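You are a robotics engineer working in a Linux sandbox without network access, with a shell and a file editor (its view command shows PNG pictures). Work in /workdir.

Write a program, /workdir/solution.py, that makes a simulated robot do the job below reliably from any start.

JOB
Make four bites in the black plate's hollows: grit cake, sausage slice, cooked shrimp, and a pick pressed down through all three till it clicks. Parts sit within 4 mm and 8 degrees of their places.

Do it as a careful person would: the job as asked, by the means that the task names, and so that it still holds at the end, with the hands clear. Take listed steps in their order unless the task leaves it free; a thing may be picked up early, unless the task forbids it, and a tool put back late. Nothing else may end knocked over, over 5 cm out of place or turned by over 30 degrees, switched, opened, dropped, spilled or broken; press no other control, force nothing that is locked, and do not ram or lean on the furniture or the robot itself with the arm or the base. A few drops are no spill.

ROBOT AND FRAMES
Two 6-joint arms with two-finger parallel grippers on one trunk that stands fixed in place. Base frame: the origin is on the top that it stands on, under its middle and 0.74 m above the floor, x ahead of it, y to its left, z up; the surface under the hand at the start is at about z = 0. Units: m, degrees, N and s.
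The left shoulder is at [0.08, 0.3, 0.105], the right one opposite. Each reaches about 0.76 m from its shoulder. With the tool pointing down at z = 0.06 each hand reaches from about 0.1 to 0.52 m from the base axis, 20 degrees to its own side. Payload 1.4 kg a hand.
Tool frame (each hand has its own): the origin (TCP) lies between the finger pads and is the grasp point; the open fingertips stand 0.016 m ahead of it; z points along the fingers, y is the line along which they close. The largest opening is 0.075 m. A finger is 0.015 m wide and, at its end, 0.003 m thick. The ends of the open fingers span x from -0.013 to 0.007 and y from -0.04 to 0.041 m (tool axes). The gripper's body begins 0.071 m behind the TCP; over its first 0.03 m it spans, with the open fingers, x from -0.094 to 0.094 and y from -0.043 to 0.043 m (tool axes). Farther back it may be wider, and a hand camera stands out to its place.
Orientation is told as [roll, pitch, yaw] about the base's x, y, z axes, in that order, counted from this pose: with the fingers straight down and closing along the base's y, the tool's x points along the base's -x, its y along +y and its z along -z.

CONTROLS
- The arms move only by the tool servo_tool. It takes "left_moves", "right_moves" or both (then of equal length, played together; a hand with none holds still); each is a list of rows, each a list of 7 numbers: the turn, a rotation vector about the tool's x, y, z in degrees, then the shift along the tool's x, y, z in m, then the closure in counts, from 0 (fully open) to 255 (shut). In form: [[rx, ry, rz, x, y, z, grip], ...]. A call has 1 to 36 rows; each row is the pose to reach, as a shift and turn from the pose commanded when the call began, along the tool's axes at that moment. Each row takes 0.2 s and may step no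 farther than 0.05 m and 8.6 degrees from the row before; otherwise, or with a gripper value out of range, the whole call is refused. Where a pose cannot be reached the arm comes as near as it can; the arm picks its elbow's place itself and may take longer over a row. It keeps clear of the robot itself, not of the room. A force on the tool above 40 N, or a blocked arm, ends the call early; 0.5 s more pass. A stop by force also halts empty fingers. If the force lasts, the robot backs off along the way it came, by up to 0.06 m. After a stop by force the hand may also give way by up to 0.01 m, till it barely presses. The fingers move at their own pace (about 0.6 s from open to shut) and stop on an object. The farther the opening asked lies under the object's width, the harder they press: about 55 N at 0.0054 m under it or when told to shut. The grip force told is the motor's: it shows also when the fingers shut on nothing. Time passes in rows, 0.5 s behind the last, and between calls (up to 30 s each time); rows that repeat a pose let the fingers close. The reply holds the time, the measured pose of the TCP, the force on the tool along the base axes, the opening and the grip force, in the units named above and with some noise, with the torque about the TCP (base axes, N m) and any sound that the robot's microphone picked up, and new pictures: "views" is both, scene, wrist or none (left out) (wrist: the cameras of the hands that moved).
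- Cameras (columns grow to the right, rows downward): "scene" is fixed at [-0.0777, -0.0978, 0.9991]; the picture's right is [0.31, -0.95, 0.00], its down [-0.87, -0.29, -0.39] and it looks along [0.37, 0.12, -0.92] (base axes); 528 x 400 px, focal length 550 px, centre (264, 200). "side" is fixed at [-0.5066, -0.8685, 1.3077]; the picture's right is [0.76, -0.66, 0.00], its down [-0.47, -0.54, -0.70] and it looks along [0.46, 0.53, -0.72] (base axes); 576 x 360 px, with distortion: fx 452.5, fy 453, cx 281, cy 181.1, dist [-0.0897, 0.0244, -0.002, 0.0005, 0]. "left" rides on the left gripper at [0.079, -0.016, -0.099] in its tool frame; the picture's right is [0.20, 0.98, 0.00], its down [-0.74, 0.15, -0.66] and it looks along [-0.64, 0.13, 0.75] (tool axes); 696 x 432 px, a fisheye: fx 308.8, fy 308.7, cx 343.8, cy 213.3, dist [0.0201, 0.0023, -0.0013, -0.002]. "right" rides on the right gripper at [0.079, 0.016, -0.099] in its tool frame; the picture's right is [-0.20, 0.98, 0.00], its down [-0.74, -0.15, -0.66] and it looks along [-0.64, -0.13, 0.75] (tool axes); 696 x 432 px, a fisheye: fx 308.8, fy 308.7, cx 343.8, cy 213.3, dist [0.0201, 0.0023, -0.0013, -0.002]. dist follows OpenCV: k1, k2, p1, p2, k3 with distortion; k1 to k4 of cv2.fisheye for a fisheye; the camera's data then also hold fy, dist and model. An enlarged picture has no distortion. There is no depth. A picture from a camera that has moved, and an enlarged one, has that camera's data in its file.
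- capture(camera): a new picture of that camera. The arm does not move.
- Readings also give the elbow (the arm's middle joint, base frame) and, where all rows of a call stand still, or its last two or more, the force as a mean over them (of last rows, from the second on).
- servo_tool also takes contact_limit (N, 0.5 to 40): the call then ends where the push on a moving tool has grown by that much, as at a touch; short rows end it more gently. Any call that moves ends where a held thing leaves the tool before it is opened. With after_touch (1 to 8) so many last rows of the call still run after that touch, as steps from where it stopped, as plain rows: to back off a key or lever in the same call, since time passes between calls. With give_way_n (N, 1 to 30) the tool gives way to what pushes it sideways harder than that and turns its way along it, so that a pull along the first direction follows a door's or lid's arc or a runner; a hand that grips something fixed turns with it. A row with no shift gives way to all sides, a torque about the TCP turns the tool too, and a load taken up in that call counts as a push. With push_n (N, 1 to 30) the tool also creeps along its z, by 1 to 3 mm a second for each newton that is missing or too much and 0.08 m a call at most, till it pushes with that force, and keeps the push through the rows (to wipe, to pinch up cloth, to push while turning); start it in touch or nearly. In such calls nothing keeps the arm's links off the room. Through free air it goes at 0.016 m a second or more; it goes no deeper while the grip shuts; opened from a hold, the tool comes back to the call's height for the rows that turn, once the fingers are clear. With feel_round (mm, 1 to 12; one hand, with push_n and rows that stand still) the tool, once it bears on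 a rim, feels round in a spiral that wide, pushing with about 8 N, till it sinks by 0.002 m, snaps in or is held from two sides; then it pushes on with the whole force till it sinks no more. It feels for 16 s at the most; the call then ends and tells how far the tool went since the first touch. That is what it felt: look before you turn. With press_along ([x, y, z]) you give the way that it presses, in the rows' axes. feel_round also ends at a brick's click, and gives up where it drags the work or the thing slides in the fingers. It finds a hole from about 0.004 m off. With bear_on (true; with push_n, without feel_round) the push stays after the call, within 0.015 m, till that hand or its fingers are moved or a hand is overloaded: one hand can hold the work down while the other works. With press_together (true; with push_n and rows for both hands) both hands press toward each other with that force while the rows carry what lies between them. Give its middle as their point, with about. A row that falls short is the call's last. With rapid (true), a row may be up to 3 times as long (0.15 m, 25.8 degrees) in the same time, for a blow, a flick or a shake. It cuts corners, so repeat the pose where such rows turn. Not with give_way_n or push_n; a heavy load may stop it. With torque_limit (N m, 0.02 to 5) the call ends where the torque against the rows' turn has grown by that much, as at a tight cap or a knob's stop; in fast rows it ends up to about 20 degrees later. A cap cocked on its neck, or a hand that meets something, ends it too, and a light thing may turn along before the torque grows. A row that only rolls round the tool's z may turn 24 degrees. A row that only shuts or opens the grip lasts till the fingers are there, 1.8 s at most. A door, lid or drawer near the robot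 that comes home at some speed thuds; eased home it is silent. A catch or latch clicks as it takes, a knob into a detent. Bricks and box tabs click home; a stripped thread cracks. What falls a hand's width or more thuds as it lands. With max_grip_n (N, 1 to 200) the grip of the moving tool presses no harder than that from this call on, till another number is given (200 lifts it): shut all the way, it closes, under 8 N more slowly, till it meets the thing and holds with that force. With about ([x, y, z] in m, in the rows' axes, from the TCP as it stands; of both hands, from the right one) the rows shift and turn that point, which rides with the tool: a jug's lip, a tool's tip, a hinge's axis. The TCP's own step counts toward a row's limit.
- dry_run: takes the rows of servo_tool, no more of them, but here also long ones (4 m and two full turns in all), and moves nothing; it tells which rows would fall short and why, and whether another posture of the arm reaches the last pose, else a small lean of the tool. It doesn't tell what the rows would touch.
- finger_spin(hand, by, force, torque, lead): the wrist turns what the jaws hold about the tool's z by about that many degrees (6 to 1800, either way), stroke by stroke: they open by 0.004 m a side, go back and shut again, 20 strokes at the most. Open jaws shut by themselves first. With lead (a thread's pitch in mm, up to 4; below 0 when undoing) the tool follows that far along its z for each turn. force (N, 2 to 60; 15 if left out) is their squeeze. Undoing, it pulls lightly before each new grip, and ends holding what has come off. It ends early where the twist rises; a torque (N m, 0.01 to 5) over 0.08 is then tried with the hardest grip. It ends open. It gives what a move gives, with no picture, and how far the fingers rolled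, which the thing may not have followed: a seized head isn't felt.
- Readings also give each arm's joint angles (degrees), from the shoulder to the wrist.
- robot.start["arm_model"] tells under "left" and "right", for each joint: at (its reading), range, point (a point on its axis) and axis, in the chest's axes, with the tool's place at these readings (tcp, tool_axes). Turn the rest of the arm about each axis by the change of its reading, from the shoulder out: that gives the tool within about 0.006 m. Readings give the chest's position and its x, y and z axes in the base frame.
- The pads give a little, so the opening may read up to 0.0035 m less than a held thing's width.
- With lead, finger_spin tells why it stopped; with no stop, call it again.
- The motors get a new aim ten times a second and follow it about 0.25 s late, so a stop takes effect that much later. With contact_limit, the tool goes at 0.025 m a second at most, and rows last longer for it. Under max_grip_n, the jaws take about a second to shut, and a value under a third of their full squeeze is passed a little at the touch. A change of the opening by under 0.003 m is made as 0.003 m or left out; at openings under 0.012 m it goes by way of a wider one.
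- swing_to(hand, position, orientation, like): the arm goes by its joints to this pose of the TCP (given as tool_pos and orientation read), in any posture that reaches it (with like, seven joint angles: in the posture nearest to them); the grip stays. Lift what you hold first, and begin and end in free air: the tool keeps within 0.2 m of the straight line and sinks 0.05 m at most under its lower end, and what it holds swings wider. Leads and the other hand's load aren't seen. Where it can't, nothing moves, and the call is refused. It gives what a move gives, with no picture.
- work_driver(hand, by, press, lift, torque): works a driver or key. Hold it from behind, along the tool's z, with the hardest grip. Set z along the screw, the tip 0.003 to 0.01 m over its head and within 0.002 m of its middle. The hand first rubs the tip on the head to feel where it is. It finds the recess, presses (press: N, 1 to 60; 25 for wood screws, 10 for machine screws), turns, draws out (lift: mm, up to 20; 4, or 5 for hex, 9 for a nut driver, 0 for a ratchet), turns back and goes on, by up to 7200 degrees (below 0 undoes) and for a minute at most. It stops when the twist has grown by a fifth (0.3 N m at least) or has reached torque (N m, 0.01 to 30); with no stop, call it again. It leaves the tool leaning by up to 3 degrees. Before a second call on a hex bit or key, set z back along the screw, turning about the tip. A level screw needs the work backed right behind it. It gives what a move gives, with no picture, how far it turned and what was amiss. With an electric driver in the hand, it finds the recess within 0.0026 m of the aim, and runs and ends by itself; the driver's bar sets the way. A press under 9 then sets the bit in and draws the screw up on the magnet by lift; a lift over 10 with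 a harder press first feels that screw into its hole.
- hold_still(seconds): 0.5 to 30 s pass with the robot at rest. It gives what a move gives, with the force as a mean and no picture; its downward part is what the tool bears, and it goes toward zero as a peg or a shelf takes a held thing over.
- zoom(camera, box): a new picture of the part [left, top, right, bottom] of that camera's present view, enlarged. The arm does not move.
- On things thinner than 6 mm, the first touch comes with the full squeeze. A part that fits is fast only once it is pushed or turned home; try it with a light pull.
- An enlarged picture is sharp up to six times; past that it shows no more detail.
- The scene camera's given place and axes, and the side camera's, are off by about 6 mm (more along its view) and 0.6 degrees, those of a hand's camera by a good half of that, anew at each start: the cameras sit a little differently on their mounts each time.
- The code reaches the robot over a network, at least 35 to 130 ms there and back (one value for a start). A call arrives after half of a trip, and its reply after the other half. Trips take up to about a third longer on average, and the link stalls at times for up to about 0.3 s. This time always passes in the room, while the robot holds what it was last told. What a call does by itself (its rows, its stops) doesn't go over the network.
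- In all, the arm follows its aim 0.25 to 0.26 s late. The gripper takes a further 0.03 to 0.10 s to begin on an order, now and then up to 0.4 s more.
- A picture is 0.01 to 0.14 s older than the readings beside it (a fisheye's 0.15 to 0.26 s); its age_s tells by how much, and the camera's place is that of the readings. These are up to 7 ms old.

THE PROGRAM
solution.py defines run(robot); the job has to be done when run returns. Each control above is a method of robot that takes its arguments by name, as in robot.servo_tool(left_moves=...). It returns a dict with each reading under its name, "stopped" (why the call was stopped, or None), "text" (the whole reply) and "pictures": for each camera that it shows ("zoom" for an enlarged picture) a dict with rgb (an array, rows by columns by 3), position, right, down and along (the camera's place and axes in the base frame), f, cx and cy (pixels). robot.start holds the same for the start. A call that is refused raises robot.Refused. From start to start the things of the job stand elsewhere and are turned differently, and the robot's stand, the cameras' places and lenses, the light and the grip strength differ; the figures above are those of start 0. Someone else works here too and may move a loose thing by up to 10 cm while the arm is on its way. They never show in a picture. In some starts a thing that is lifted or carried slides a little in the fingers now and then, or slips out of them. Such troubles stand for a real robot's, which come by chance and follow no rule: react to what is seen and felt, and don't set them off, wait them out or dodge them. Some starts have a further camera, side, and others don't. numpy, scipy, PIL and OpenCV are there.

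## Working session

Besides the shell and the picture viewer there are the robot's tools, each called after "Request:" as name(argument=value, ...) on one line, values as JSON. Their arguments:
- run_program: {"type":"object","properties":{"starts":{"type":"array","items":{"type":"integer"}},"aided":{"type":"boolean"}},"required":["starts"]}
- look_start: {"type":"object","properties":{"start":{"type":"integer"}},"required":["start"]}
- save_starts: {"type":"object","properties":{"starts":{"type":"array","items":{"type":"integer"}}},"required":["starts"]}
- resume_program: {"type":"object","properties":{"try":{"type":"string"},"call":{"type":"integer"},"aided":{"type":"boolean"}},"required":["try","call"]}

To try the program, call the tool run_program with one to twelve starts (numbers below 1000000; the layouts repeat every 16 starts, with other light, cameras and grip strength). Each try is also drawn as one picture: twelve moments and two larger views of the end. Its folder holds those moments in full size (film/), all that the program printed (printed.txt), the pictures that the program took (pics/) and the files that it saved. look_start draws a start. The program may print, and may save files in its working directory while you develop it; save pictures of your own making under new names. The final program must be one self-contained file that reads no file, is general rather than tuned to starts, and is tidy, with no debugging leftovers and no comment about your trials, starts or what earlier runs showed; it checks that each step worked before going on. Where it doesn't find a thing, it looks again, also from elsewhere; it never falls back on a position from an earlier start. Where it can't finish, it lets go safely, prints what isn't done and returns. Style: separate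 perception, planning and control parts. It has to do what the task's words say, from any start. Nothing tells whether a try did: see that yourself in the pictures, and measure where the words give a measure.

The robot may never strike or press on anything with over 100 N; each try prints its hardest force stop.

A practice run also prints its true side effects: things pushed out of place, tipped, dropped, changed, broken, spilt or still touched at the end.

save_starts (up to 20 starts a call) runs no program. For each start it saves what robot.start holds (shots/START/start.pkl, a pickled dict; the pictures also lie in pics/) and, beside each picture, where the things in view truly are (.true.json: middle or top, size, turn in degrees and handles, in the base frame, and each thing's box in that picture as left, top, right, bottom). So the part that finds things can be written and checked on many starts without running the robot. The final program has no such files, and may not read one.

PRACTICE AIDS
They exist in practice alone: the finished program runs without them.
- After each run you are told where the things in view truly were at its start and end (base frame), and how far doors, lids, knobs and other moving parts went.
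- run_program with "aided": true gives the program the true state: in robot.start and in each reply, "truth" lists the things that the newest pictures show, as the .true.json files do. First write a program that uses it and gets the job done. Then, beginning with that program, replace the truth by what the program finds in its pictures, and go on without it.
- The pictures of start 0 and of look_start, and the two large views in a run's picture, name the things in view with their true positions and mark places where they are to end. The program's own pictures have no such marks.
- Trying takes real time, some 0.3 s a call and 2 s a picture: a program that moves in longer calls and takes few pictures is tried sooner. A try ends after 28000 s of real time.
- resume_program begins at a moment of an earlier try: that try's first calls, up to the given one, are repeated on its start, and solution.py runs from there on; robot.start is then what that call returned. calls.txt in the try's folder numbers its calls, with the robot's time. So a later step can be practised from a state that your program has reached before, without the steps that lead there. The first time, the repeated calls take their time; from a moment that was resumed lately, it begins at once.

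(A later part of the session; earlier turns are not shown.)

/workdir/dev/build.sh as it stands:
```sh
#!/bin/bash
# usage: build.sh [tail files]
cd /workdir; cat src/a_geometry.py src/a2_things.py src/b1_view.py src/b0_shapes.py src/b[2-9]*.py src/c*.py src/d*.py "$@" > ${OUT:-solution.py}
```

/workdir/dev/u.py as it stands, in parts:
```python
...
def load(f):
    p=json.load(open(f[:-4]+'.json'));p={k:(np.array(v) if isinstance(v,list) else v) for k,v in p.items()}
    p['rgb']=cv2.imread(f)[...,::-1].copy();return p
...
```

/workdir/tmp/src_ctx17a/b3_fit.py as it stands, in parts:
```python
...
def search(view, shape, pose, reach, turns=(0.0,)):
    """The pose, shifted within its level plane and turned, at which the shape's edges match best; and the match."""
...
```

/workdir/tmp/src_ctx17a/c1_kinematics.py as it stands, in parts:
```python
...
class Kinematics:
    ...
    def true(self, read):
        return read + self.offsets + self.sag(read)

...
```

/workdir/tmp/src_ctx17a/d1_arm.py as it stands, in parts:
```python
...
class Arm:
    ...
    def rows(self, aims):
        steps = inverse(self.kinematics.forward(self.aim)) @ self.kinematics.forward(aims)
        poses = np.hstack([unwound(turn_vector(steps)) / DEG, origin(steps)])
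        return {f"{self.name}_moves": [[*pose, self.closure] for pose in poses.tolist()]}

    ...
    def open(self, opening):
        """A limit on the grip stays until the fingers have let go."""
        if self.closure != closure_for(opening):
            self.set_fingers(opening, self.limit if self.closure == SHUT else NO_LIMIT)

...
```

```bash
cd /workdir && cat tmp/ends2.py; cat dev/trace.py; cat dev/log.py; sed -n 1,200p runs/073_start70/trace.txt | grep -E "PLACED|MOVE|centred|press" | head -70
```

```text
import glob,pickle,sys,re,numpy as np
np.set_printoptions(suppress=True,precision=2,linewidth=160)
E={};H=np.array([-.117,-.039,.039,.117]);M={};V={}
for d in sorted(sum([glob.glob('/workdir/runs/%s_*'%a) for a in sys.argv[1:]],[])):
    if 'Bite 4: done' not in open(d+'/printed.txt').read(): continue
    L=pickle.load(open(d+'/log.pkl','rb'))
    T=[l for l in L if l.get('truth')][-1]['truth']
    p=[t for t in T if 'plate' in t['name']][0];y=np.radians(p['yaw']%180-180);R=np.array([[np.cos(y),np.sin(y)],[-np.sin(y),np.cos(y)]])
    for t in T:
        if t is p: continue
        l=R@(np.array(t['centre'][:2])-p['centre'][:2]);h=abs(l[0]-H).argmin()
        E.setdefault((t['name'].split()[-1][:4],h),[]).append((l-[H[h],0])*1e3)
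    tr=open(d+'/trace.txt').read().split('\n')
    for i,l in enumerate(tr):
        m=re.search(r'PLACED (\w+)[\w ]*? (\d) \[(\S+) (\S+) ',l)
        if m:
            M.setdefault((m[1][:4],int(m[2])),[]).append([float(m[3]),float(m[4])])
            v=re.search(r'vs true \[(\S+) (\S+) ',tr[i-1])
            if v and m[1]!='pick': V.setdefault((m[1][:4],int(m[2])),[]).append([float(v[1]),float(v[2])])
for name,D in (('true end',E),('own estimate when placed',M),('estimate - true',V)):
    print(name)
    for k in sorted(D):
        e=np.array(D[k]);print('  ',k[0],k[1],len(e),'mean',e.mean(0),'sd',e.std(0),'max',np.hypot(*e.T).max().round(1))


# ---- dev trace
import sys
_KN={'grit cake':CAKE,'sausage slice':SAUSAGE,'cooked shrimp':SHRIMP,'bamboo pick':PICK}
_U=np.array([1e3,1e3,1e3,1/DEG,1/DEG,1/DEG]);_G={}
def _f(x,n=1): return '['+' '.join('%.*f'%(n,v) for v in np.ravel(x))+']'
def P(*a):
    open('trace.txt','a').write('%d %.0f '%(_G['r'].n,_G['r'].clock)+' '.join(map(str,a))+'\n')
def _keep(tag,view,**k):
    LOG.append(dict(tag=tag,n=_G['r'].n,pose=view.pose,hidden=np.packbits(view.hidden),truth=_G['r'].truth,**k))
def _wrapf(name,after):
    f=globals()[name]
    def g(*a,**k):
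        r=f(*a,**k);after(r,*a,**k);return r
    globals()[name]=g
def _wrapm(cls,name,after=None,before=None):
    f=getattr(cls,name)
    def g(*a,**k):
        if before: before(*a,**k)
        r=f(*a,**k)
        if after: after(r,*a,**k)
        return r
    setattr(cls,name,g)
def _true(kind,pose):
    """truth of the nearest such part relative to the true plate, in my plate frame; and mine"""
    T=_G['r'].truth;W=_G['job'].world
    if not T or W.plate is None: return ''
    for t in T:
        if 'plate' in t['name']: _G['plate']=level([*t['centre'][:2],0],(t['yaw']%180-180)*DEG)
    C=[t for t in T if _KN.get(t['name']) is kind]
    if not C or 'plate' not in _G: return ''
    mine=inverse(W.plate)@pose;loc=[apply(inverse(_G['plate']),[*t['centre'][:2],t['foot_top_z'][0]]) for t in C];i=np.argmin([np.linalg.norm(l-origin(mine)) for l in loc])
    return 'vs true %s tilt %s'%(_f((origin(mine)-loc[i])*1e3),C[i].get('tilt'))+(' yaw %.0f'%(wrap(heading(mine)-C[i]['yaw']*DEG+heading(_G['plate']))/DEG) if kind is SHRIMP else '')
def _mp(r,view,part,reach,*a,**k):
    if reach==0.008 and r.score<0.6: return
    P('  measure',part.kind.name[:4],_f(origin(r.pose),3),'d',_f((difference(r.pose,part.pose)*_U)[[0,1,2,5]]),'sup %.2f'%r.score,'cand %.2f'%part.score,_true(r.kind,r.pose));_keep('part',view,kind=part.kind.name,prior=part.pose,reach=reach,result=r.pose,score=r.score)
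def _mh(r,view,part,tool,opening):
    P('  held',part.kind.name[:4],'d(tool)',_f(difference(inverse(tool)@r.pose,inverse(tool)@part.pose)*_U),'sup %.2f'%r.score,'tilt %.1f'%(tilt(r.pose)/DEG),'grip %.1f'%max(a.squeeze for a in _G['job'].arms),_true(r.kind,r.pose));_keep('held',view,kind=part.kind.name,prior=part.pose,tool=tool,opening=opening,result=r.pose,score=r.score)
def _ml(r,view,plate):
    P('  plate d',_f(difference(r.pose,plate)*_U),'sup %.2f'%r.support);_keep('plate',view,prior=plate,result=r.pose)
_wrapf('measure_part',_mp);_wrapf('measure_held',_mh);_wrapf('measure_plate',_ml)
_wrapf('calibrate',lambda r,s,K,m,p,l:P('calib',_f(r[2]),'plate d',_f(difference(r[1],p)*_U),'off',_f(K.offsets/DEG)))
_wrapm(Arm,'settle',lambda r,a,*b,**k:P('  settle',_f(r*_U),'calls',_G['r'].n-_G['n0']),lambda *a,**k:_G.update(n0=_G['r'].n))
def _fo(r,a,*b,**k):
    if _G.get('settling') and len(b[0]): _G['hist'].append((_f((a.aim-a.angles)/DEG,2),_f((b[0][-1]-a.angles)/DEG,2),_f(a.way,0),_f(_G['r'].last[a.name+'_ft_force'])))
_wrapm(Arm,'follow',_fo)
def _se(r,a,*b,**k):
    _G['settling']=False
    if len(_G['hist'])>6:
        P('     angles',_f(a.angles/DEG,0))
        for h in _G['hist']: P('     aim-read %s goal-read %s way %s F %s'%h)
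_wrapm(Arm,'settle',_se,lambda *a,**k:_G.update(settling=True,hist=[]))
_wrapm(Arm,'first_barred',lambda r,a,q:r is None or P('  BARRED',a.name,r,'of',len(q),_f(q[r]/DEG,0),'%.3f'%a.opening))
_wrapm(Arm,'snapshot',lambda r,a:a.calibrated or LOG.append(dict(tag='cal',n=_G['r'].n,arm=a.name,angles=r.angles,opening=r.opening,mount=a.mount,plate=_G['job'].world.plate)))
_wrapm(Arm,"slide",lambda r,a,t,*s:(s or origin(t)[2]<0.11 and a.closure==SHUT) and P('  slide',_f(difference(a.tool,t)*_U)))
_wrapm(Arm,'close',lambda r,a,f,*b:P('  shut %.4f %.1f N asked %.4f'%(a.opening,a.squeeze,f),'stop' if a.aim is None else ''))
_wrapm(Arm,'take_aim',lambda r,a:origin(a.tool)[2]<0.1 and P('  take aim',_f(difference(a.tool,_G['t0'])*_U)),lambda a:_G.update(t0=a.tool))
_wrapm(Arm,'press',lambda r,a,t,f:P('  press',r,_f(difference(a.tool,t)*_U),'calls',_G['r'].n-_G['n0']),lambda a,t,f:(_G.update(n0=_G['r'].n),P('  before press',_f(difference(a.tool,t)*_U))))
_wrapm(Job,'choose',lambda m,*a:P('MOVE',m.part.kind.name,m.arm.name,_f(origin(m.part.pose),3),'->',m.hollow if m.spot is None else _f(origin(m.spot),3),'cost %.1f lean %.0f'%(m.cost,np.arccos(np.clip(-m.grip[2,2],-1,1))/DEG*np.sign(m.grip[2,0]+1e-9))))
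def _sv(r,j):
    W=j.world;P('survey plate',_f(origin(W.plate),3),'%.1f'%(heading(W.plate)/DEG),'card',_f(origin(W.card),3),[sum(p.kind is k for p in W.loose) for k in KINDS],'spots',len(W.spots))
    cv2.imwrite('clutter%d.png'%_G['r'].n,np.uint8(np.clip(128+W.clutter*2000,0,255)).T[::-1,::-1])
_wrapm(Job,'survey',_sv)
def _acc(r,w,part,h):
    p=inverse(w.site(h))@part.pose
    P('PLACED' if r else 'LEFT LOOSE',part.kind.name,h,_f(origin(p)*1e3),'%.1f'%((heading(p)-SHRIMP_TURN)/DEG) if part.kind is SHRIMP else '')
_wrapm(World,'accept',_acc)
def _gc(j):
    if j.move: P('  get clear holding',j.move.part.kind.name,'opening %.4f'%j.move.arm.opening,'tool',_f(origin(j.move.arm.tool),3))
_wrapm(Job,'get_clear',None,_gc)
def _tr(r,j):
    for t in _G['r'].truth or []:
        if t['name'] in _KN and (t.get('tilt') or 0)>3: P('  TILTED',t['name'],_f(t['centre'],3),'foot/top',_f(t['foot_top_z'],3),'tilt',t.get('tilt'))
    P('  bites',[len(b) for b in j.world.bites],'strays',[(p.kind.name,_f(origin(p.pose),3)) for p in j.world.strays()])
_wrapm(Job,'survey',_tr)
_wrapm(Job,'__init__',lambda r,j,robot:(_G.update(job=j),LOG.append(dict(tag='start',n=0,start={k:v for k,v in robot.start.items() if k!='pictures'}))))
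_si=Setback.__init__
def _sb(s,m): _si(s,m);_G['settling']=False;sys._getframe(2).f_code.co_name=='set_fingers' or P(type(s).__name__.upper(),m.replace('\n',' ')[:200])
Setback.__init__=_sb
_run=run
def run(robot):
    _G['r']=r=Spy(robot);t0=time.time()
    try: _run(r)
    except Exception: traceback.print_exc();P(traceback.format_exc())
    finally: save();print('calls',r.n,'clock',r.clock,'real %.0f cpu %.0f'%(time.time()-t0,time.process_time()))
MOST_SETBACKS=8
_wrapm(Job,'centre_bite',lambda r,j,a,t,h:P('  centred',h,_f(origin(inverse(j.world.site(h))@a.tool@j.in_hand)*1e3),'calls',_G['r'].n-_G['n0']),lambda *a:_G.update(n0=_G['r'].n))


# ---- dev
import pickle, time, os, traceback
np.set_printoptions(suppress=True, linewidth=200, precision=3)
LOG = []
class Spy:
    def __init__(s, robot):
        s.r = robot; s.start = robot.start; s.Refused = robot.Refused; s.clock = 0; s.truth = robot.start.get('truth'); s.n = 0; s.last = robot.start
    def __getattr__(s, name):
        f = getattr(s.r, name)
        def call(**k):
            r = f(**k); s.n += 1; s.clock = r.get('clock', s.clock); s.last = r
            if r.get('truth'): s.truth = r['truth']
            x = [x for x in r['text'].split('\n') if not x.startswith(('left_', 'right_', 'chest', 'clock', 'head', 'taken')) and 'joints allow' not in x and 'times;' not in x and 'stops so far' not in x and not x.startswith('stopped in')]
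            if (x and x != ['heard: snap'] or r['stopped']) and name != 'dry_run': print('  !!', s.n, s.clock, name, str(x)[:150], str(r['stopped'])[:60])
            return r
        return call
def save(): pickle.dump(LOG, open('log.pkl', 'wb'))
125 136 MOVE grit cake left [0.370 0.463 -0.000] -> 0 cost 0.0 lean -7
152 183 PLACED grit cake 0 [-1.4 -1.6 7.0] 
152 183 MOVE grit cake left [0.410 0.379 -0.000] -> 3 cost 0.0 lean -7
176 217 PLACED grit cake 3 [0.3 0.4 7.0] 
176 217 MOVE grit cake left [0.199 0.286 -0.000] -> 2 cost 0.1 lean 0
200 251 PLACED grit cake 2 [-0.3 -1.4 7.0] 
200 251 MOVE grit cake left [0.529 0.349 -0.000] -> 1 cost 0.1 lean -7
228 296 PLACED grit cake 1 [0.3 -0.1 7.0] 
228 296 MOVE sausage slice left [0.444 0.523 -0.000] -> 0 cost 0.0 lean -7
254 332 PLACED sausage slice 0 [-0.9 -1.1 27.0] 
254 332 MOVE shrimp left [0.466 0.140 0.004] -> 0 cost 0.0 lean -7
284 369 PLACED shrimp 0 [0.3 -0.5 37.0] 0.3
284 369 MOVE pick left [0.362 -0.141 0.005] -> 0 cost 0.2 lean -29
305 401   before press [0.4 -0.7 5.5 -0.3 0.0 -0.3]
308 405   press True [-1.5 -1.5 0.5 -0.1 0.7 -0.3] calls 3
308 405 PLACED pick 0 [-1.2 -1.5 11.0] 
312 414   centred 0 [0.5 -0.2 11.8] calls 4
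316 419 MOVE sausage slice left [0.187 0.038 0.000] -> 1 cost 0.0 lean -7
348 461 PLACED sausage slice 1 [1.3 -0.0 27.0] 
348 461 MOVE sausage slice right [0.174 -0.149 -0.000] -> 3 cost 0.0 lean -7
377 506 PLACED sausage slice 3 [0.7 0.1 27.0] 
377 506 MOVE sausage slice left [0.228 0.139 0.001] -> 2 cost 1.4 lean 0
411 557 PLACED sausage slice 2 [0.4 -1.2 27.0] 
411 557 MOVE shrimp left [0.462 0.217 0.004] -> 2 cost 0.1 lean 0
```

```bash
cd /workdir && cat start0/pics/000_scene.json | head -30; ls shots/0; python - <<'E'
import json,glob
for f in sorted(glob.glob('/workdir/shots/0/**/*scene*.true.json',recursive=True)):
    d=json.load(open(f))
    print(json.dumps(d)[:3500])
E
```

```text
{"position": [-0.0777, -0.0978, 0.9991], "right": [0.3147, -0.9492, 0.0], "down": [-0.8745, -0.2899, -0.3889], "along": [0.3692, 0.1224, -0.9213], "f": 549.5, "cx": 264.0, "cy": 200.0, "age_s": 0.037}pics
start.pkl
{"time_s": 0.0, "things": [{"name": "long stoneware plate", "centre": [0.274, 0.011, 0.006], "size": [0.324, 0.092, 0.012], "yaw": -92.0, "tilt": 0, "foot_top_z": [0.0, 0.012], "box": [188, 178, 355, 270]}, {"name": "grit cake", "centre": [0.212, 0.391, 0.01], "size": [0.052, 0.052, 0.02], "yaw": 170.0, "tilt": 0, "foot_top_z": [0.0, 0.02], "box": [83, 181, 93, 204]}, {"name": "sausage slice", "centre": [0.097, 0.176, 0.005], "size": [0.042, 0.04, 0.01], "yaw": -150.0, "tilt": 0, "foot_top_z": [0.0, 0.01], "box": [146, 270, 169, 293]}, {"name": "cooked shrimp", "centre": [0.407, 0.193, 0.011], "size": [0.043, 0.047, 0.015], "yaw": -83.0, "tilt": 0, "foot_top_z": [0.004, 0.019], "box": [197, 128, 217, 151]}, {"name": "grit cake", "centre": [0.114, 0.072, 0.01], "size": [0.052, 0.052, 0.02], "yaw": 99.0, "tilt": 0, "foot_top_z": [0.0, 0.02], "box": [198, 275, 227, 305]},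 {"name": "sausage slice", "centre": [0.378, 0.432, 0.005], "size": [0.042, 0.04, 0.01], "yaw": -38.0, "tilt": 0, "foot_top_z": [0.0, 0.01], "box": [88, 111, 107, 130]}, {"name": "cooked shrimp", "centre": [0.404, 0.115, 0.011], "size": [0.043, 0.047, 0.015], "yaw": 7.0, "tilt": 0, "foot_top_z": [0.004, 0.019], "box": [230, 141, 254, 160]}, {"name": "grit cake", "centre": [0.249, 0.272, 0.01], "size": [0.052, 0.052, 0.02], "yaw": -54.0, "tilt": 0, "foot_top_z": [0.0, 0.02], "box": [127, 181, 155, 208]}, {"name": "sausage slice", "centre": [0.161, -0.103, 0.005], "size": [0.042, 0.04, 0.01], "yaw": -109.0, "tilt": 0, "foot_top_z": [0.0, 0.01], "box": [299, 284, 322, 308]}, {"name": "cooked shrimp", "centre": [0.399, 0.039, 0.011], "size": [0.043, 0.047, 0.015], "yaw": 122.0, "tilt": 0, "foot_top_z": [0.004, 0.019], "box": [265, 155, 288, 173]}, {"name": "grit cake", "centre": [-0.003, 0.154, 0.01], "size": [0.052, 0.052, 0.02], "yaw": -169.0, "tilt": 0, "foot_top_z": [0.0, 0.02], "box": [131, 321, 162, 352]}, {"name": "sausage slice", "centre": [0.157, -0.295, 0.005], "size": [0.042, 0.04, 0.01], "yaw": -13.0, "tilt": 0, "foot_top_z": [0.0, 0.01], "box": [400, 319, 422, 340]}, {"name": "cooked shrimp", "centre": [0.393, -0.04, 0.011], "size": [0.043, 0.047, 0.015], "yaw": -163.0, "tilt": 0, "foot_top_z": [0.004, 0.019], "box": [301, 167, 325, 187]}, {"name": "bamboo pick", "centre": [0.245, -0.213, 0.044], "size": [0.014, 0.014, 0.078], "yaw": -123.0, "tilt": 3, "foot_top_z": [0.005, 0.083], "box": [379, 257, 392, 270]}, {"name": "bamboo pick", "centre": [0.283, -0.238, 0.044], "size": [0.014, 0.014, 0.078], "yaw": -123.0, "tilt": 3, "foot_top_z": [0.005, 0.083], "box": [397, 241, 411, 256]}, {"name": "bamboo pick", "centre": [0.322, -0.263, 0.044], "size": [0.014, 0.014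, 0.078], "yaw": -123.0, "tilt": 3, "foot_top_z": [0.005, 0.083], "box": [415, 226, 430, 241]}]}
```

```bash
cd /workdir && cat > tmp/ends3.py <<'E'
import glob,pickle,sys,re,numpy as np
np.set_printoptions(suppress=True,precision=2,linewidth=160)
H=np.array([-.117,-.039,.039,.117]);rows=[]
for d in sorted(sum([glob.glob('/workdir/runs/%s_*'%a) for a in sys.argv[1:]],[])):
    if 'Bite 4: done' not in open(d+'/printed.txt').read(): continue
    L=pickle.load(open(d+'/log.pkl','rb'))
    T=[l for l in L if l.get('truth')][-1]['truth']
    p=[t for t in T if 'plate' in t['name']][0];y=np.radians(p['yaw']%180-180);R=np.array([[np.cos(y),np.sin(y)],[-np.sin(y),np.cos(y)]])
    E={};M={}
    for t in T:
        if t is p: continue
        l=R@(np.array(t['centre'][:2])-p['centre'][:2]);h=abs(l[0]-H).argmin()
        E[t['name'].split()[-1][:4],h]=(l-[H[h],0])*1e3
    for l in open(d+'/trace.txt'):
        m=re.search(r'PLACED (\w+)[\w ]*? (\d) \[(\S+) (\S+) ',l)
        if m: M[m[1][:4],int(m[2])]=np.array([float(m[3]),float(m[4])])
    for h in range(4):
        try: rows.append([E['cake',h],E['slic',h],E['shri',h],M['grit',h],M['saus',h],M['shri',h]])
        except KeyError: pass
A=np.array(rows);print(A.shape)
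for name,i in (('slice',1),('shrimp',2)):
    rel=A[:,i]-A[:,0]
    for ax in (0,1):
        X=np.c_[A[:,3+i,ax],A[:,3,ax],np.ones(len(A))]
        c,*_=np.linalg.lstsq(X,rel[:,ax],rcond=None)
        print(name,ax,'true rel mean %.2f sd %.2f'%(rel[:,ax].mean(),rel[:,ax].std()),'coef own part, own cake, const',c,'res %.2f'%(rel[:,ax]-X@c).std())
print('own sd',A[:,3:].std(0),'mean',A[:,3:].mean(0))
E
python tmp/ends3.py 073; python tmp/ends3.py 068 069 070
```

```text
(48, 6, 2)
slice 0 true rel mean 0.23 sd 0.70 coef own part, own cake, const [ 0.52 -0.5   0.19] res 0.61
slice 1 true rel mean -0.11 sd 0.64 coef own part, own cake, const [ 0.31 -0.23 -0.06] res 0.61
shrimp 0 true rel mean 0.71 sd 1.01 coef own part, own cake, const [ 0.95 -0.81  0.81] res 0.74
shrimp 1 true rel mean 0.36 sd 0.93 coef own part, own cake, const [ 0.77 -0.46  0.52] res 0.67
own sd [[0.62 0.65]
 [0.64 0.69]
 [0.49 0.7 ]] mean [[ 0.03 -0.01]
 [ 0.09 -0.18]
 [-0.07 -0.21]]
(144, 6, 2)
slice 0 true rel mean 0.12 sd 0.60 coef own part, own cake, const [ 0.31 -0.3   0.06] res 0.56
slice 1 true rel mean 0.01 sd 0.62 coef own part, own cake, const [ 0.28 -0.19  0.06] res 0.60
shrimp 0 true rel mean 0.47 sd 1.10 coef own part, own cake, const [ 1.06 -0.75  0.59] res 0.80
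shrimp 1 true rel mean 0.33 sd 1.13 coef own part, own cake, const [ 0.99 -0.68  0.69] res 0.77
own sd [[0.69 0.72]
 [0.72 0.71]
 [0.58 0.67]] mean [[-0.    0.05]
 [ 0.19 -0.12]
 [-0.12 -0.33]]
```

```bash
cd /workdir && grep -H "has left the fingers\|sits askew" runs/0[5-7]*/trace.txt | sed 's/runs\///; s/\/trace.txt//' | head -60; ls -d runs/0[6-7]* | wc -l; grep -h "SETBACK\|NOWAY" runs/06[89]*/trace.txt runs/07*/trace.txt | cut -d' ' -f3- | cut -c1-70 | sort | uniq -c | sort -rn
```

```text
052_start22:398 464 NOWAY the sausage slice sits askew in the fingers
056_start20:269 359 SETBACK the grit cake has left the fingers
056_start32:177 227 SETBACK the grit cake has left the fingers
060_start20:122 174 SETBACK the grit cake has left the fingers
060_start20:186 255 NOWAY the grit cake sits askew in the fingers
060_start22:442 608 SETBACK the shrimp has left the fingers
060_start36:130 144 SETBACK the grit cake has left the fingers
060_start36:242 261 NOWAY the grit cake sits askew in the fingers
060_start36:266 300 NOWAY the grit cake sits askew in the fingers
060_start36:404 525 NOWAY the grit cake sits askew in the fingers
060_start36:427 554 SETBACK the grit cake has left the fingers
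060_start36:480 605 NOWAY the grit cake sits askew in the fingers
060_start36:503 641 NOWAY the grit cake sits askew in the fingers
060_start36:528 682 NOWAY the grit cake sits askew in the fingers
060_start36:558 737 NOWAY the grit cake sits askew in the fingers
060_start36:594 802 NOWAY the grit cake sits askew in the fingers
060_start36:621 843 NOWAY the grit cake sits askew in the fingers
060_start36:648 887 NOWAY the grit cake sits askew in the fingers
060_start4:107 160 NOWAY the grit cake sits askew in the fingers
064_start36:378 485 SETBACK the shrimp has left the fingers
069_start45:146 213 SETBACK the grit cake has left the fingers
069_start54:534 731 SETBACK the shrimp has left the fingers
070_start55:144 195 SETBACK the grit cake has left the fingers
073_start75:155 208 SETBACK the grit cake has left the fingers
79
     15 NOWAY the right arm would meet the robot's body
     10 NOWAY the pick did not go home
     10 NOWAY the left arm would meet the robot's body
      7 SETBACK a grit cake is no longer where it was
      4 SETBACK the left arm stopped: out of reach
      3 SETBACK the grit cake has left the fingers
      3 SETBACK a shrimp is no longer where it was
      3 NOWAY the left arm has no free way
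      2 SETBACK the left arm stopped: stopped in row 7 (left hand): the held t
      2 NOWAY the shrimp cannot be left as it is held
      1 SETBACK the shrimp has left the fingers
      1 SETBACK the plate was not seen often enough in one place
      1 SETBACK the left arm stopped: stopped in row 10 (left hand): the held 
      1 SETBACK the fingers did not get round a grit cake
      1 SETBACK a sausage slice is no longer where it was
      1 NOWAY the grit cake of bite 2 has moved
      1 NOWAY the grit cake of bite 1 has moved
```

```bash
cd /workdir && grep -H "the held t" runs/0[4-7]*/trace.txt | sed 's/runs\///; s/\/trace.txt//' | cut -c1-200; for f in $(grep -l "the held t" runs/0[4-7]*/trace.txt); do echo $f; grep -B40 "the held t" $f | grep MOVE | tail -1; done; grep -B14 -A12 "shrimp has left" runs/069_start54/trace.txt | cut -c1-180
```

```text
042_start13:157 235 SETBACK the right arm stopped: stopped in row 9 (right hand): the held thing left the tool; the commanded pose is now the measured one
042_start20:258 375 SETBACK the left arm stopped: stopped in row 2 (left hand): the held thing left the tool; the commanded pose is now the measured one
042_start20:267 389 SETBACK the left arm stopped: stopped in row 2 (left hand): the held thing left the tool; the commanded pose is now the measured one
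042_start20:271 394 SETBACK the left arm stopped: stopped in row 7 (left hand): the held thing left the tool; the commanded pose is now the measured one
042_start20:275 397 SETBACK the left arm stopped: stopped in row 4 (left hand): the held thing left the tool; the commanded pose is now the measured one
042_start20:279 401 SETBACK the left arm stopped: stopped in row 5 (left hand): the held thing left the tool; the commanded pose is now the measured one
042_start20:281 403 SETBACK the left arm stopped: stopped in row 3 (left hand): the held thing left the tool; the commanded pose is now the measured one
042_start20:283 405 SETBACK the left arm stopped: stopped in row 2 (left hand): the held thing left the tool; the commanded pose is now the measured one
042_start20:285 408 SETBACK the left arm stopped: stopped in row 2 (left hand): the held thing left the tool; the commanded pose is now the measured one
042_start20:290 413 SETBACK the left arm stopped: stopped in row 3 (left hand): the held thing left the tool; the commanded pose is now the measured one
042_start20:294 417 SETBACK the left arm stopped: stopped in row 2 (left hand): the held thing left the tool; the commanded pose is now the measured one
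042_start20:298 421 SETBACK the left arm stopped: stopped in row 3 (left hand): the held thing left the tool; the commanded pose is now the measured one
042_start20:300 422 SETBACK the left arm stopped: stopped in row 2 (left hand): the held thing left the tool; the commanded pose is now the measured one
042_start20:302 424 SETBACK the left arm stopped: stopped in row 1 (left hand): the held thing left the tool; the commanded pose is now the measured one
042_start20:304 426 SETBACK the left arm stopped: stopped in row 1 (left hand): the held thing left the tool; the commanded pose is now the measured one
042_start20:309 433 SETBACK the left arm stopped: stopped in row 2 (left hand): the held thing left the tool; the commanded pose is now the measured one
042_start20:311 435 SETBACK the left arm stopped: stopped in row 2 (left hand): the held thing left the tool; the commanded pose is now the measured one
042_start20:317 441 SETBACK the left arm stopped: stopped in row 2 (left hand): the held thing left the tool; the commanded pose is now the measured one
042_start20:326 452 SETBACK the left arm stopped: stopped in row 2 (left hand): the held thing left the tool; the commanded pose is now the measured one
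042_start3:213 284 SETBACK the left arm stopped: stopped in row 7 (left hand): the held thing left the tool; the commanded pose is now the measured one
042_start3:221 295 SETBACK the left arm stopped: stopped in row 2 (left hand): the held thing left the tool; the commanded pose is now the measured one
042_start3:227 305 SETBACK the left arm stopped: stopped in row 2 (left hand): the held thing left the tool; the commanded pose is now the measured one
042_start3:232 315 SETBACK the left arm stopped: stopped in row 4 (left hand): the held thing left the tool; the commanded pose is now the measured one
042_start3:313 412 SETBACK the left arm stopped: stopped in row 6 (left hand): the held thing left the tool; the commanded pose is now the measured one
042_start5:484 631 SETBACK the left arm stopped: stopped in row 8 (left hand): the held thing left the tool; the commanded pose is now the measured one
048_start10:113 175 SETBACK the left arm stopped: stopped in row 10 (left hand): the held thing left the tool; the commanded pose is now the measured one
048_start12:106 153 SETBACK the left arm stopped: stopped in row 1 (left hand): the held thing left the tool; the commanded pose is now the measured one
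048_start2:502 732 SETBACK the left arm stopped: stopped in row 3 (left hand): the held thing left the tool; the commanded pose is now the measured one
048_start36:165 197 SETBACK the left arm stopped: stopped in row 7 (left hand): the held thing left the tool; the commanded pose is now the measured one
048_start5:221 273 SETBACK the left arm stopped: stopped in row 13 (left hand): the held thing left the tool; the commanded pose is now the measured one
052_start10:303 449 SETBACK the left arm stopped: stopped in row 2 (left hand): the held thing left the tool; the commanded pose is now the measured one
052_start10:310 459 SETBACK the left arm stopped: stopped in row 3 (left hand): the held thing left the tool; the commanded pose is now the measured one
052_start10:318 474 SETBACK the left arm stopped: stopped in row 3 (left hand): the held thing left the tool; the commanded pose is now the measured one
052_start10:397 581 SETBACK the left arm stopped: stopped in row 6 (left hand): the held thing left the tool; the commanded pose is now the measured one
052_start10:403 593 SETBACK the left arm stopped: stopped in row 25 (left hand): the held thing left the tool; the commanded pose is now the measured one
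052_start10:538 713 SETBACK the left arm stopped: stopped in row 7 (left hand): the held thing left the tool; the commanded pose is now the measured one
052_start22:667 654 SETBACK the right arm stopped: stopped in row 5 (right hand): the held thing left the tool; the commanded pose is now the measured one
052_start36:248 311 SETBACK the right arm stopped: stopped in row 10 (right hand): the held thing left the tool; the commanded pose is now the measured one
052_start4:350 515 SETBACK the right arm stopped: stopped in row 5 (right hand): the held thing left the tool; the commanded pose is now the measured one
052_start4:358 526 SETBACK the right arm stopped: stopped in row 3 (right hand): the held thing left the tool; the commanded pose is now the measured one
052_start4:365 534 SETBACK the right arm stopped: stopped in row 3 (right hand): the held thing left the tool; the commanded pose is now the measured one
052_start4:367 537 SETBACK the right arm stopped: stopped in row 3 (right hand): the held thing left the tool; the commanded pose is now the measured one
052_start4:371 541 SETBACK the right arm stopped: stopped in row 3 (right hand): the held thing left the tool; the commanded pose is now the measured one
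056_start20:215 296 SETBACK the left arm stopped: stopped in row 1 (left hand): the held thing left the tool; the commanded pose is now the measured one
056_start24:243 274 SETBACK the left arm stopped: stopped in row 4 (left hand): the held thing left the tool; the commanded pose is now the measured one
056_start24:245 276 SETBACK the left arm stopped: stopped in row 4 (left hand): the held thing left the tool; the commanded pose is now the measured one
056_start24:247 279 SETBACK the left arm stopped: stopped in row 3 (left hand): the held thing left the tool; the commanded pose is now the measured one
056_start24:252 282 SETBACK the left arm stopped: stopped in row 2 (left hand): the held thing left the tool; the commanded pose is now the measured one
060_start20:119 173 SETBACK the left arm stopped: stopped in row 7 (left hand): the held thing left the tool; the commanded pose is now the measured one
060_start36:127 143 SETBACK the right arm stopped: stopped in row 11 (right hand): the held thing left the tool; the commanded pose is now the measured one
060_start36:424 552 SETBACK the right arm stopped: stopped in row 6 (right hand): the held thing left the tool; the commanded pose is now the measured one
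069_start45:141 209 SETBACK the left arm stopped: stopped in row 7 (left hand): the held thing left the tool; the commanded pose is now the measured one
070_start55:139 191 SETBACK the left arm stopped: stopped in row 10 (left hand): the held thing left the tool; the commanded pose is now the measured one
073_start75:150 205 SETBACK the left arm stopped: stopped in row 7 (left hand): the held thing left the tool; the commanded pose is now the measured one
runs/042_start13/trace.txt
140 203 MOVE grit cake right [0.198 0.144 -0.000] -> 3 cost 0.2 lean 15
runs/042_start20/trace.txt
240 339 MOVE grit cake left [0.584 0.109 -0.000] -> 2 cost 2.9 lean 44
runs/042_start3/trace.txt
292 379 MOVE sausage slice left [0.496 0.332 -0.000] -> 0 cost 0.7 lean 7
runs/042_start5/trace.txt
465 595 MOVE sausage slice left [0.483 0.416 -0.000] -> 3 cost 0.2 lean 7
runs/048_start10/trace.txt
96 143 MOVE grit cake left [0.191 0.189 -0.000] -> 2 cost 0.1 lean -7
runs/048_start12/trace.txt
92 131 MOVE grit cake left [0.384 0.479 0.000] -> 0 cost 0.1 lean -7
runs/048_start2/trace.txt
486 704 MOVE shrimp left [0.465 0.040 0.004] -> 3 cost 2.1 lean -7
runs/048_start36/trace.txt
146 163 MOVE grit cake left [0.471 0.167 -0.000] -> 0 cost 0.0 lean -7
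runs/048_start5/trace.txt
206 237 MOVE grit cake left [0.222 0.281 -0.000] -> 2 cost 0.2 lean -7
runs/052_start10/trace.txt
522 688 MOVE shrimp left [0.432 0.153 0.004] -> 2 cost 0.8 lean -7
runs/052_start22/trace.txt
657 640 MOVE sausage slice right [0.202 -0.035 -0.000] -> 2 cost 0.1 lean -15
runs/052_start36/trace.txt
231 284 MOVE sausage slice right [0.265 -0.569 -0.000] -> 0 cost 0.0 lean -7
runs/052_start4/trace.txt
329 480 MOVE sausage slice right [0.619 -0.488 -0.000] -> 1 cost 10.5 lean -44
runs/056_start20/trace.txt
193 256 MOVE grit cake left [0.584 0.107 -0.000] -> 2 cost 1.8 lean -40
runs/056_start24/trace.txt
230 252 MOVE grit cake left [0.329 0.349 -0.000] -> 0 cost 0.4 lean -7
runs/060_start20/trace.txt
101 145 MOVE grit cake left [0.318 0.183 -0.000] -> 1 cost 0.1 lean -15
runs/060_start36/trace.txt
414 538 MOVE grit cake right [0.225 -0.200 -0.001] -> 3 cost 1.8 lean -7
runs/069_start45/trace.txt
128 187 MOVE grit cake left [0.477 0.332 -0.000] -> 0 cost 0.7 lean -7
runs/070_start55/trace.txt
122 164 MOVE grit cake left [0.297 0.274 0.000] -> 1 cost 0.0 lean -7
runs/073_start75/trace.txt
136 187 MOVE grit cake left [0.070 0.128 -0.001] -> 1 cost 0.1 lean -15
506 694 NOWAY the shrimp cannot be left as it is held
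509 697   held shri d(tool) [-0.1 0.0 0.0 -0.2 0.8 -0.3] sup 0.75 tilt 1.1 grip 2.9 vs true [-0.2 1.4 -0.3] tilt 1 yaw 1
511 701   settle [0.0 0.2 0.0 0.0 0.1 -0.1] calls 2
512 703   settle [-0.6 0.2 -1.2 0.2 0.2 0.0] calls 1
517 709   measure shri [0.471 0.013 0.004] d [1.0 -0.1 0.4 -0.4] sup 0.82 cand 0.00 vs true [-0.3 1.8 -0.6] tilt 0 yaw 1
517 709 MOVE shrimp left [0.471 0.013 0.004] -> 2 cost 6.6 lean -22
521 714   measure shri [0.471 0.013 0.004] d [-0.1 -0.1 -0.2 -0.3] sup 0.80 cand 0.00 vs true [-0.2 1.7 -0.8] tilt 0 yaw 1
521 714 LEFT LOOSE shrimp 2 [100.9 133.6 3.2] -188.1
523 717   settle [-1.1 0.4 0.2 0.1 0.1 0.1] calls 1
525 720   settle [0.3 -0.5 -0.8 -0.0 -0.1 -0.1] calls 2
527 723   shut 0.0419 0.0 N asked 0.0421 
529 726   shut 0.0393 1.9 N asked 0.0395 stop
530 726   take aim [0.8 1.2 0.1 0.1 0.0 0.1]
533 728   held shri d(tool) [1.0 -0.3 2.0 0.5 0.0 1.2] sup 0.02 tilt 0.3 grip 0.1 vs true [3.3 1.5 40.9] tilt 0 yaw 2
534 731 SETBACK the shrimp has left the fingers
540 739   measure pick [0.356 -0.112 0.005] d [-0.3 0.2 -0.0 0.0] sup 0.91 cand 0.99 vs true [-0.4 2.3 -0.0] tilt 3
541 739   measure pick [0.400 -0.101 0.005] d [0.3 -0.3 -0.0 0.0] sup 0.91 cand 0.98 vs true [-0.2 1.3 -0.0] tilt 3
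542 739   measure pick [0.444 -0.089 0.005] d [-0.6 1.1 -0.0 0.0] sup 0.85 cand 0.98 vs true [-10.1 45.9 -0.0] tilt 3
543 739   measure shri [0.468 0.016 0.004] d [0.2 -0.8 0.1 -3.7] sup 0.92 cand 0.71 vs true [-0.3 -0.2 0.1] tilt 0 yaw 1
544 739   measure pick [0.323 0.260 0.011] d [-1.6 -3.4 -0.0 -0.0] sup 0.91 cand 0.00 vs true [2.1 -1.2 -0.0] tilt 0
545 739   measure shri [0.328 0.183 0.037] d [-0.8 -1.9 0.0 0.4] sup 0.67 cand 0.00 vs true [1.2 -2.0 0.0] tilt 0 yaw 2
546 739   measure saus [0.331 0.107 0.027] d [-0.8 -0.7 -0.0 -0.0] sup 0.83 cand 0.00 vs true [0.3 -0.1 -0.0] tilt 0
547 739   measure shri [0.333 0.028 0.037] d [-0.9 -0.8 0.0 0.7] sup 0.84 cand 0.00 vs true [-0.6 -0.7 0.0] tilt 0 yaw 1
547 739 survey plate [0.330 0.146 0.000] -87.4 card [0.534 0.105 -0.000] [0, 0, 1, 3] spots 12
547 739   bites [4, 3, 2, 3] strays []
547 739 MOVE shrimp left [0.468 0.016 0.004] -> 2 cost 4.7 lean 10
552 755   measure shri [0.469 0.015 0.005] d [1.6 -0.8 0.9 0.2] sup 0.84 cand 0.92 vs true [0.5 1.3 0.9] tilt 0 yaw 1
```

```bash
cd /workdir && ls runs/069_start54 runs/069_start45; cat runs/069_start54/printed.txt | cut -c1-250; grep -h "held pick" runs/06[89]*/trace.txt runs/07*/trace.txt | awk '{print}' | python -c "
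import sys,re,numpy as np
A=np.array([[float(x) for x in re.search(r'\[(.*?)\]',l)[1].split()] for l in sys.stdin])
print(A.shape,np.abs(A).max(0),np.percentile(np.abs(A),95,axis=0))"
```

```text
runs/069_start45:
calls.txt
clutter165.png
clutter223.png
clutter23.png
clutter618.png
film
film.png
log.pkl
pics
printed.txt
solution.py
trace.txt

runs/069_start54:
calls.txt
clutter26.png
clutter547.png
clutter701.png
film
film.png
log.pkl
pics
printed.txt
solution.py
trace.txt
  !! 241 319.8 servo_tool [] stopped in row 3 (left hand): the held thing left the tool; 
  !! 272 362.0 servo_tool [] stopped in row 3 (left hand): the held thing left the tool; 
  !! 403 555.5 servo_tool [] stopped in row 3 (left hand): the held thing left the tool; 
  !! 467 643.4 servo_tool [] stopped in row 3 (left hand): the held thing left the tool; 
  !! 501 690.5 servo_tool [] stopped in row 3 (left hand): the held thing left the tool; 
  !! 528 724.4 servo_tool [] stopped in row 3 (left hand): the held thing left the tool; 
Setback: the shrimp has left the fingers.
Bite 1: done.
Bite 2: done.
Bite 3: done.
Bite 4: done.
calls 701 clock 983.0 real 1226 cpu 61
(394, 6) [8.2 1.4 3.  1.3 5.8 0.8] [3.8   0.9   2.    0.8   3.535 0.3  ]
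```

```bash
cd /workdir && cat dev/ed.py; cat dev/lib.py | head -40; dev/build.sh; awk 'length>120' solution.py | wc -l; awk 'length>130' solution.py | wc -l; awk 'length>110' solution.py | wc -l
```

```text
def path(f): return f if '/' in f or f.endswith('.py') else f'/workdir/src/{f}.py'
def sub(f,a,b,n=1):
    f=path(f);s=open(f).read(); assert a in s,(f,a); open(f,'w').write(s.replace(a,b,n))
def between(f,a,b,new):
    f=path(f);s=open(f).read();i=s.index(a);j=s.index(b,i) if b else len(s);open(f,'w').write(s[:i]+new+s[j:])
import sys,os; sys.path.insert(0,'/workdir/dev')
import u,pickle,json,glob,time
from u import wr,tile,shot,truth
for f in ['a_geometry','a2_things','b1_view','b0_shapes']+sorted(os.path.basename(f)[:-3] for p in('b[2-9]*','c*','d*') for f in glob.glob(f'/workdir/src/{p}.py')):
    exec(compile(open(f'/workdir/src/{f}.py').read(),f,'exec'))
def kind_of(t): return {'grit cake':CAKE,'sausage slice':SAUSAGE,'cooked shrimp':SHRIMP,'bamboo pick':PICK}.get(t['name'])
def plate_of(T):
    pl=[t for t in T if 'plate' in t['name']][0];return level([*pl['centre'][:2],0],(pl['yaw']%180-180)*DEG)
57
16
132
```

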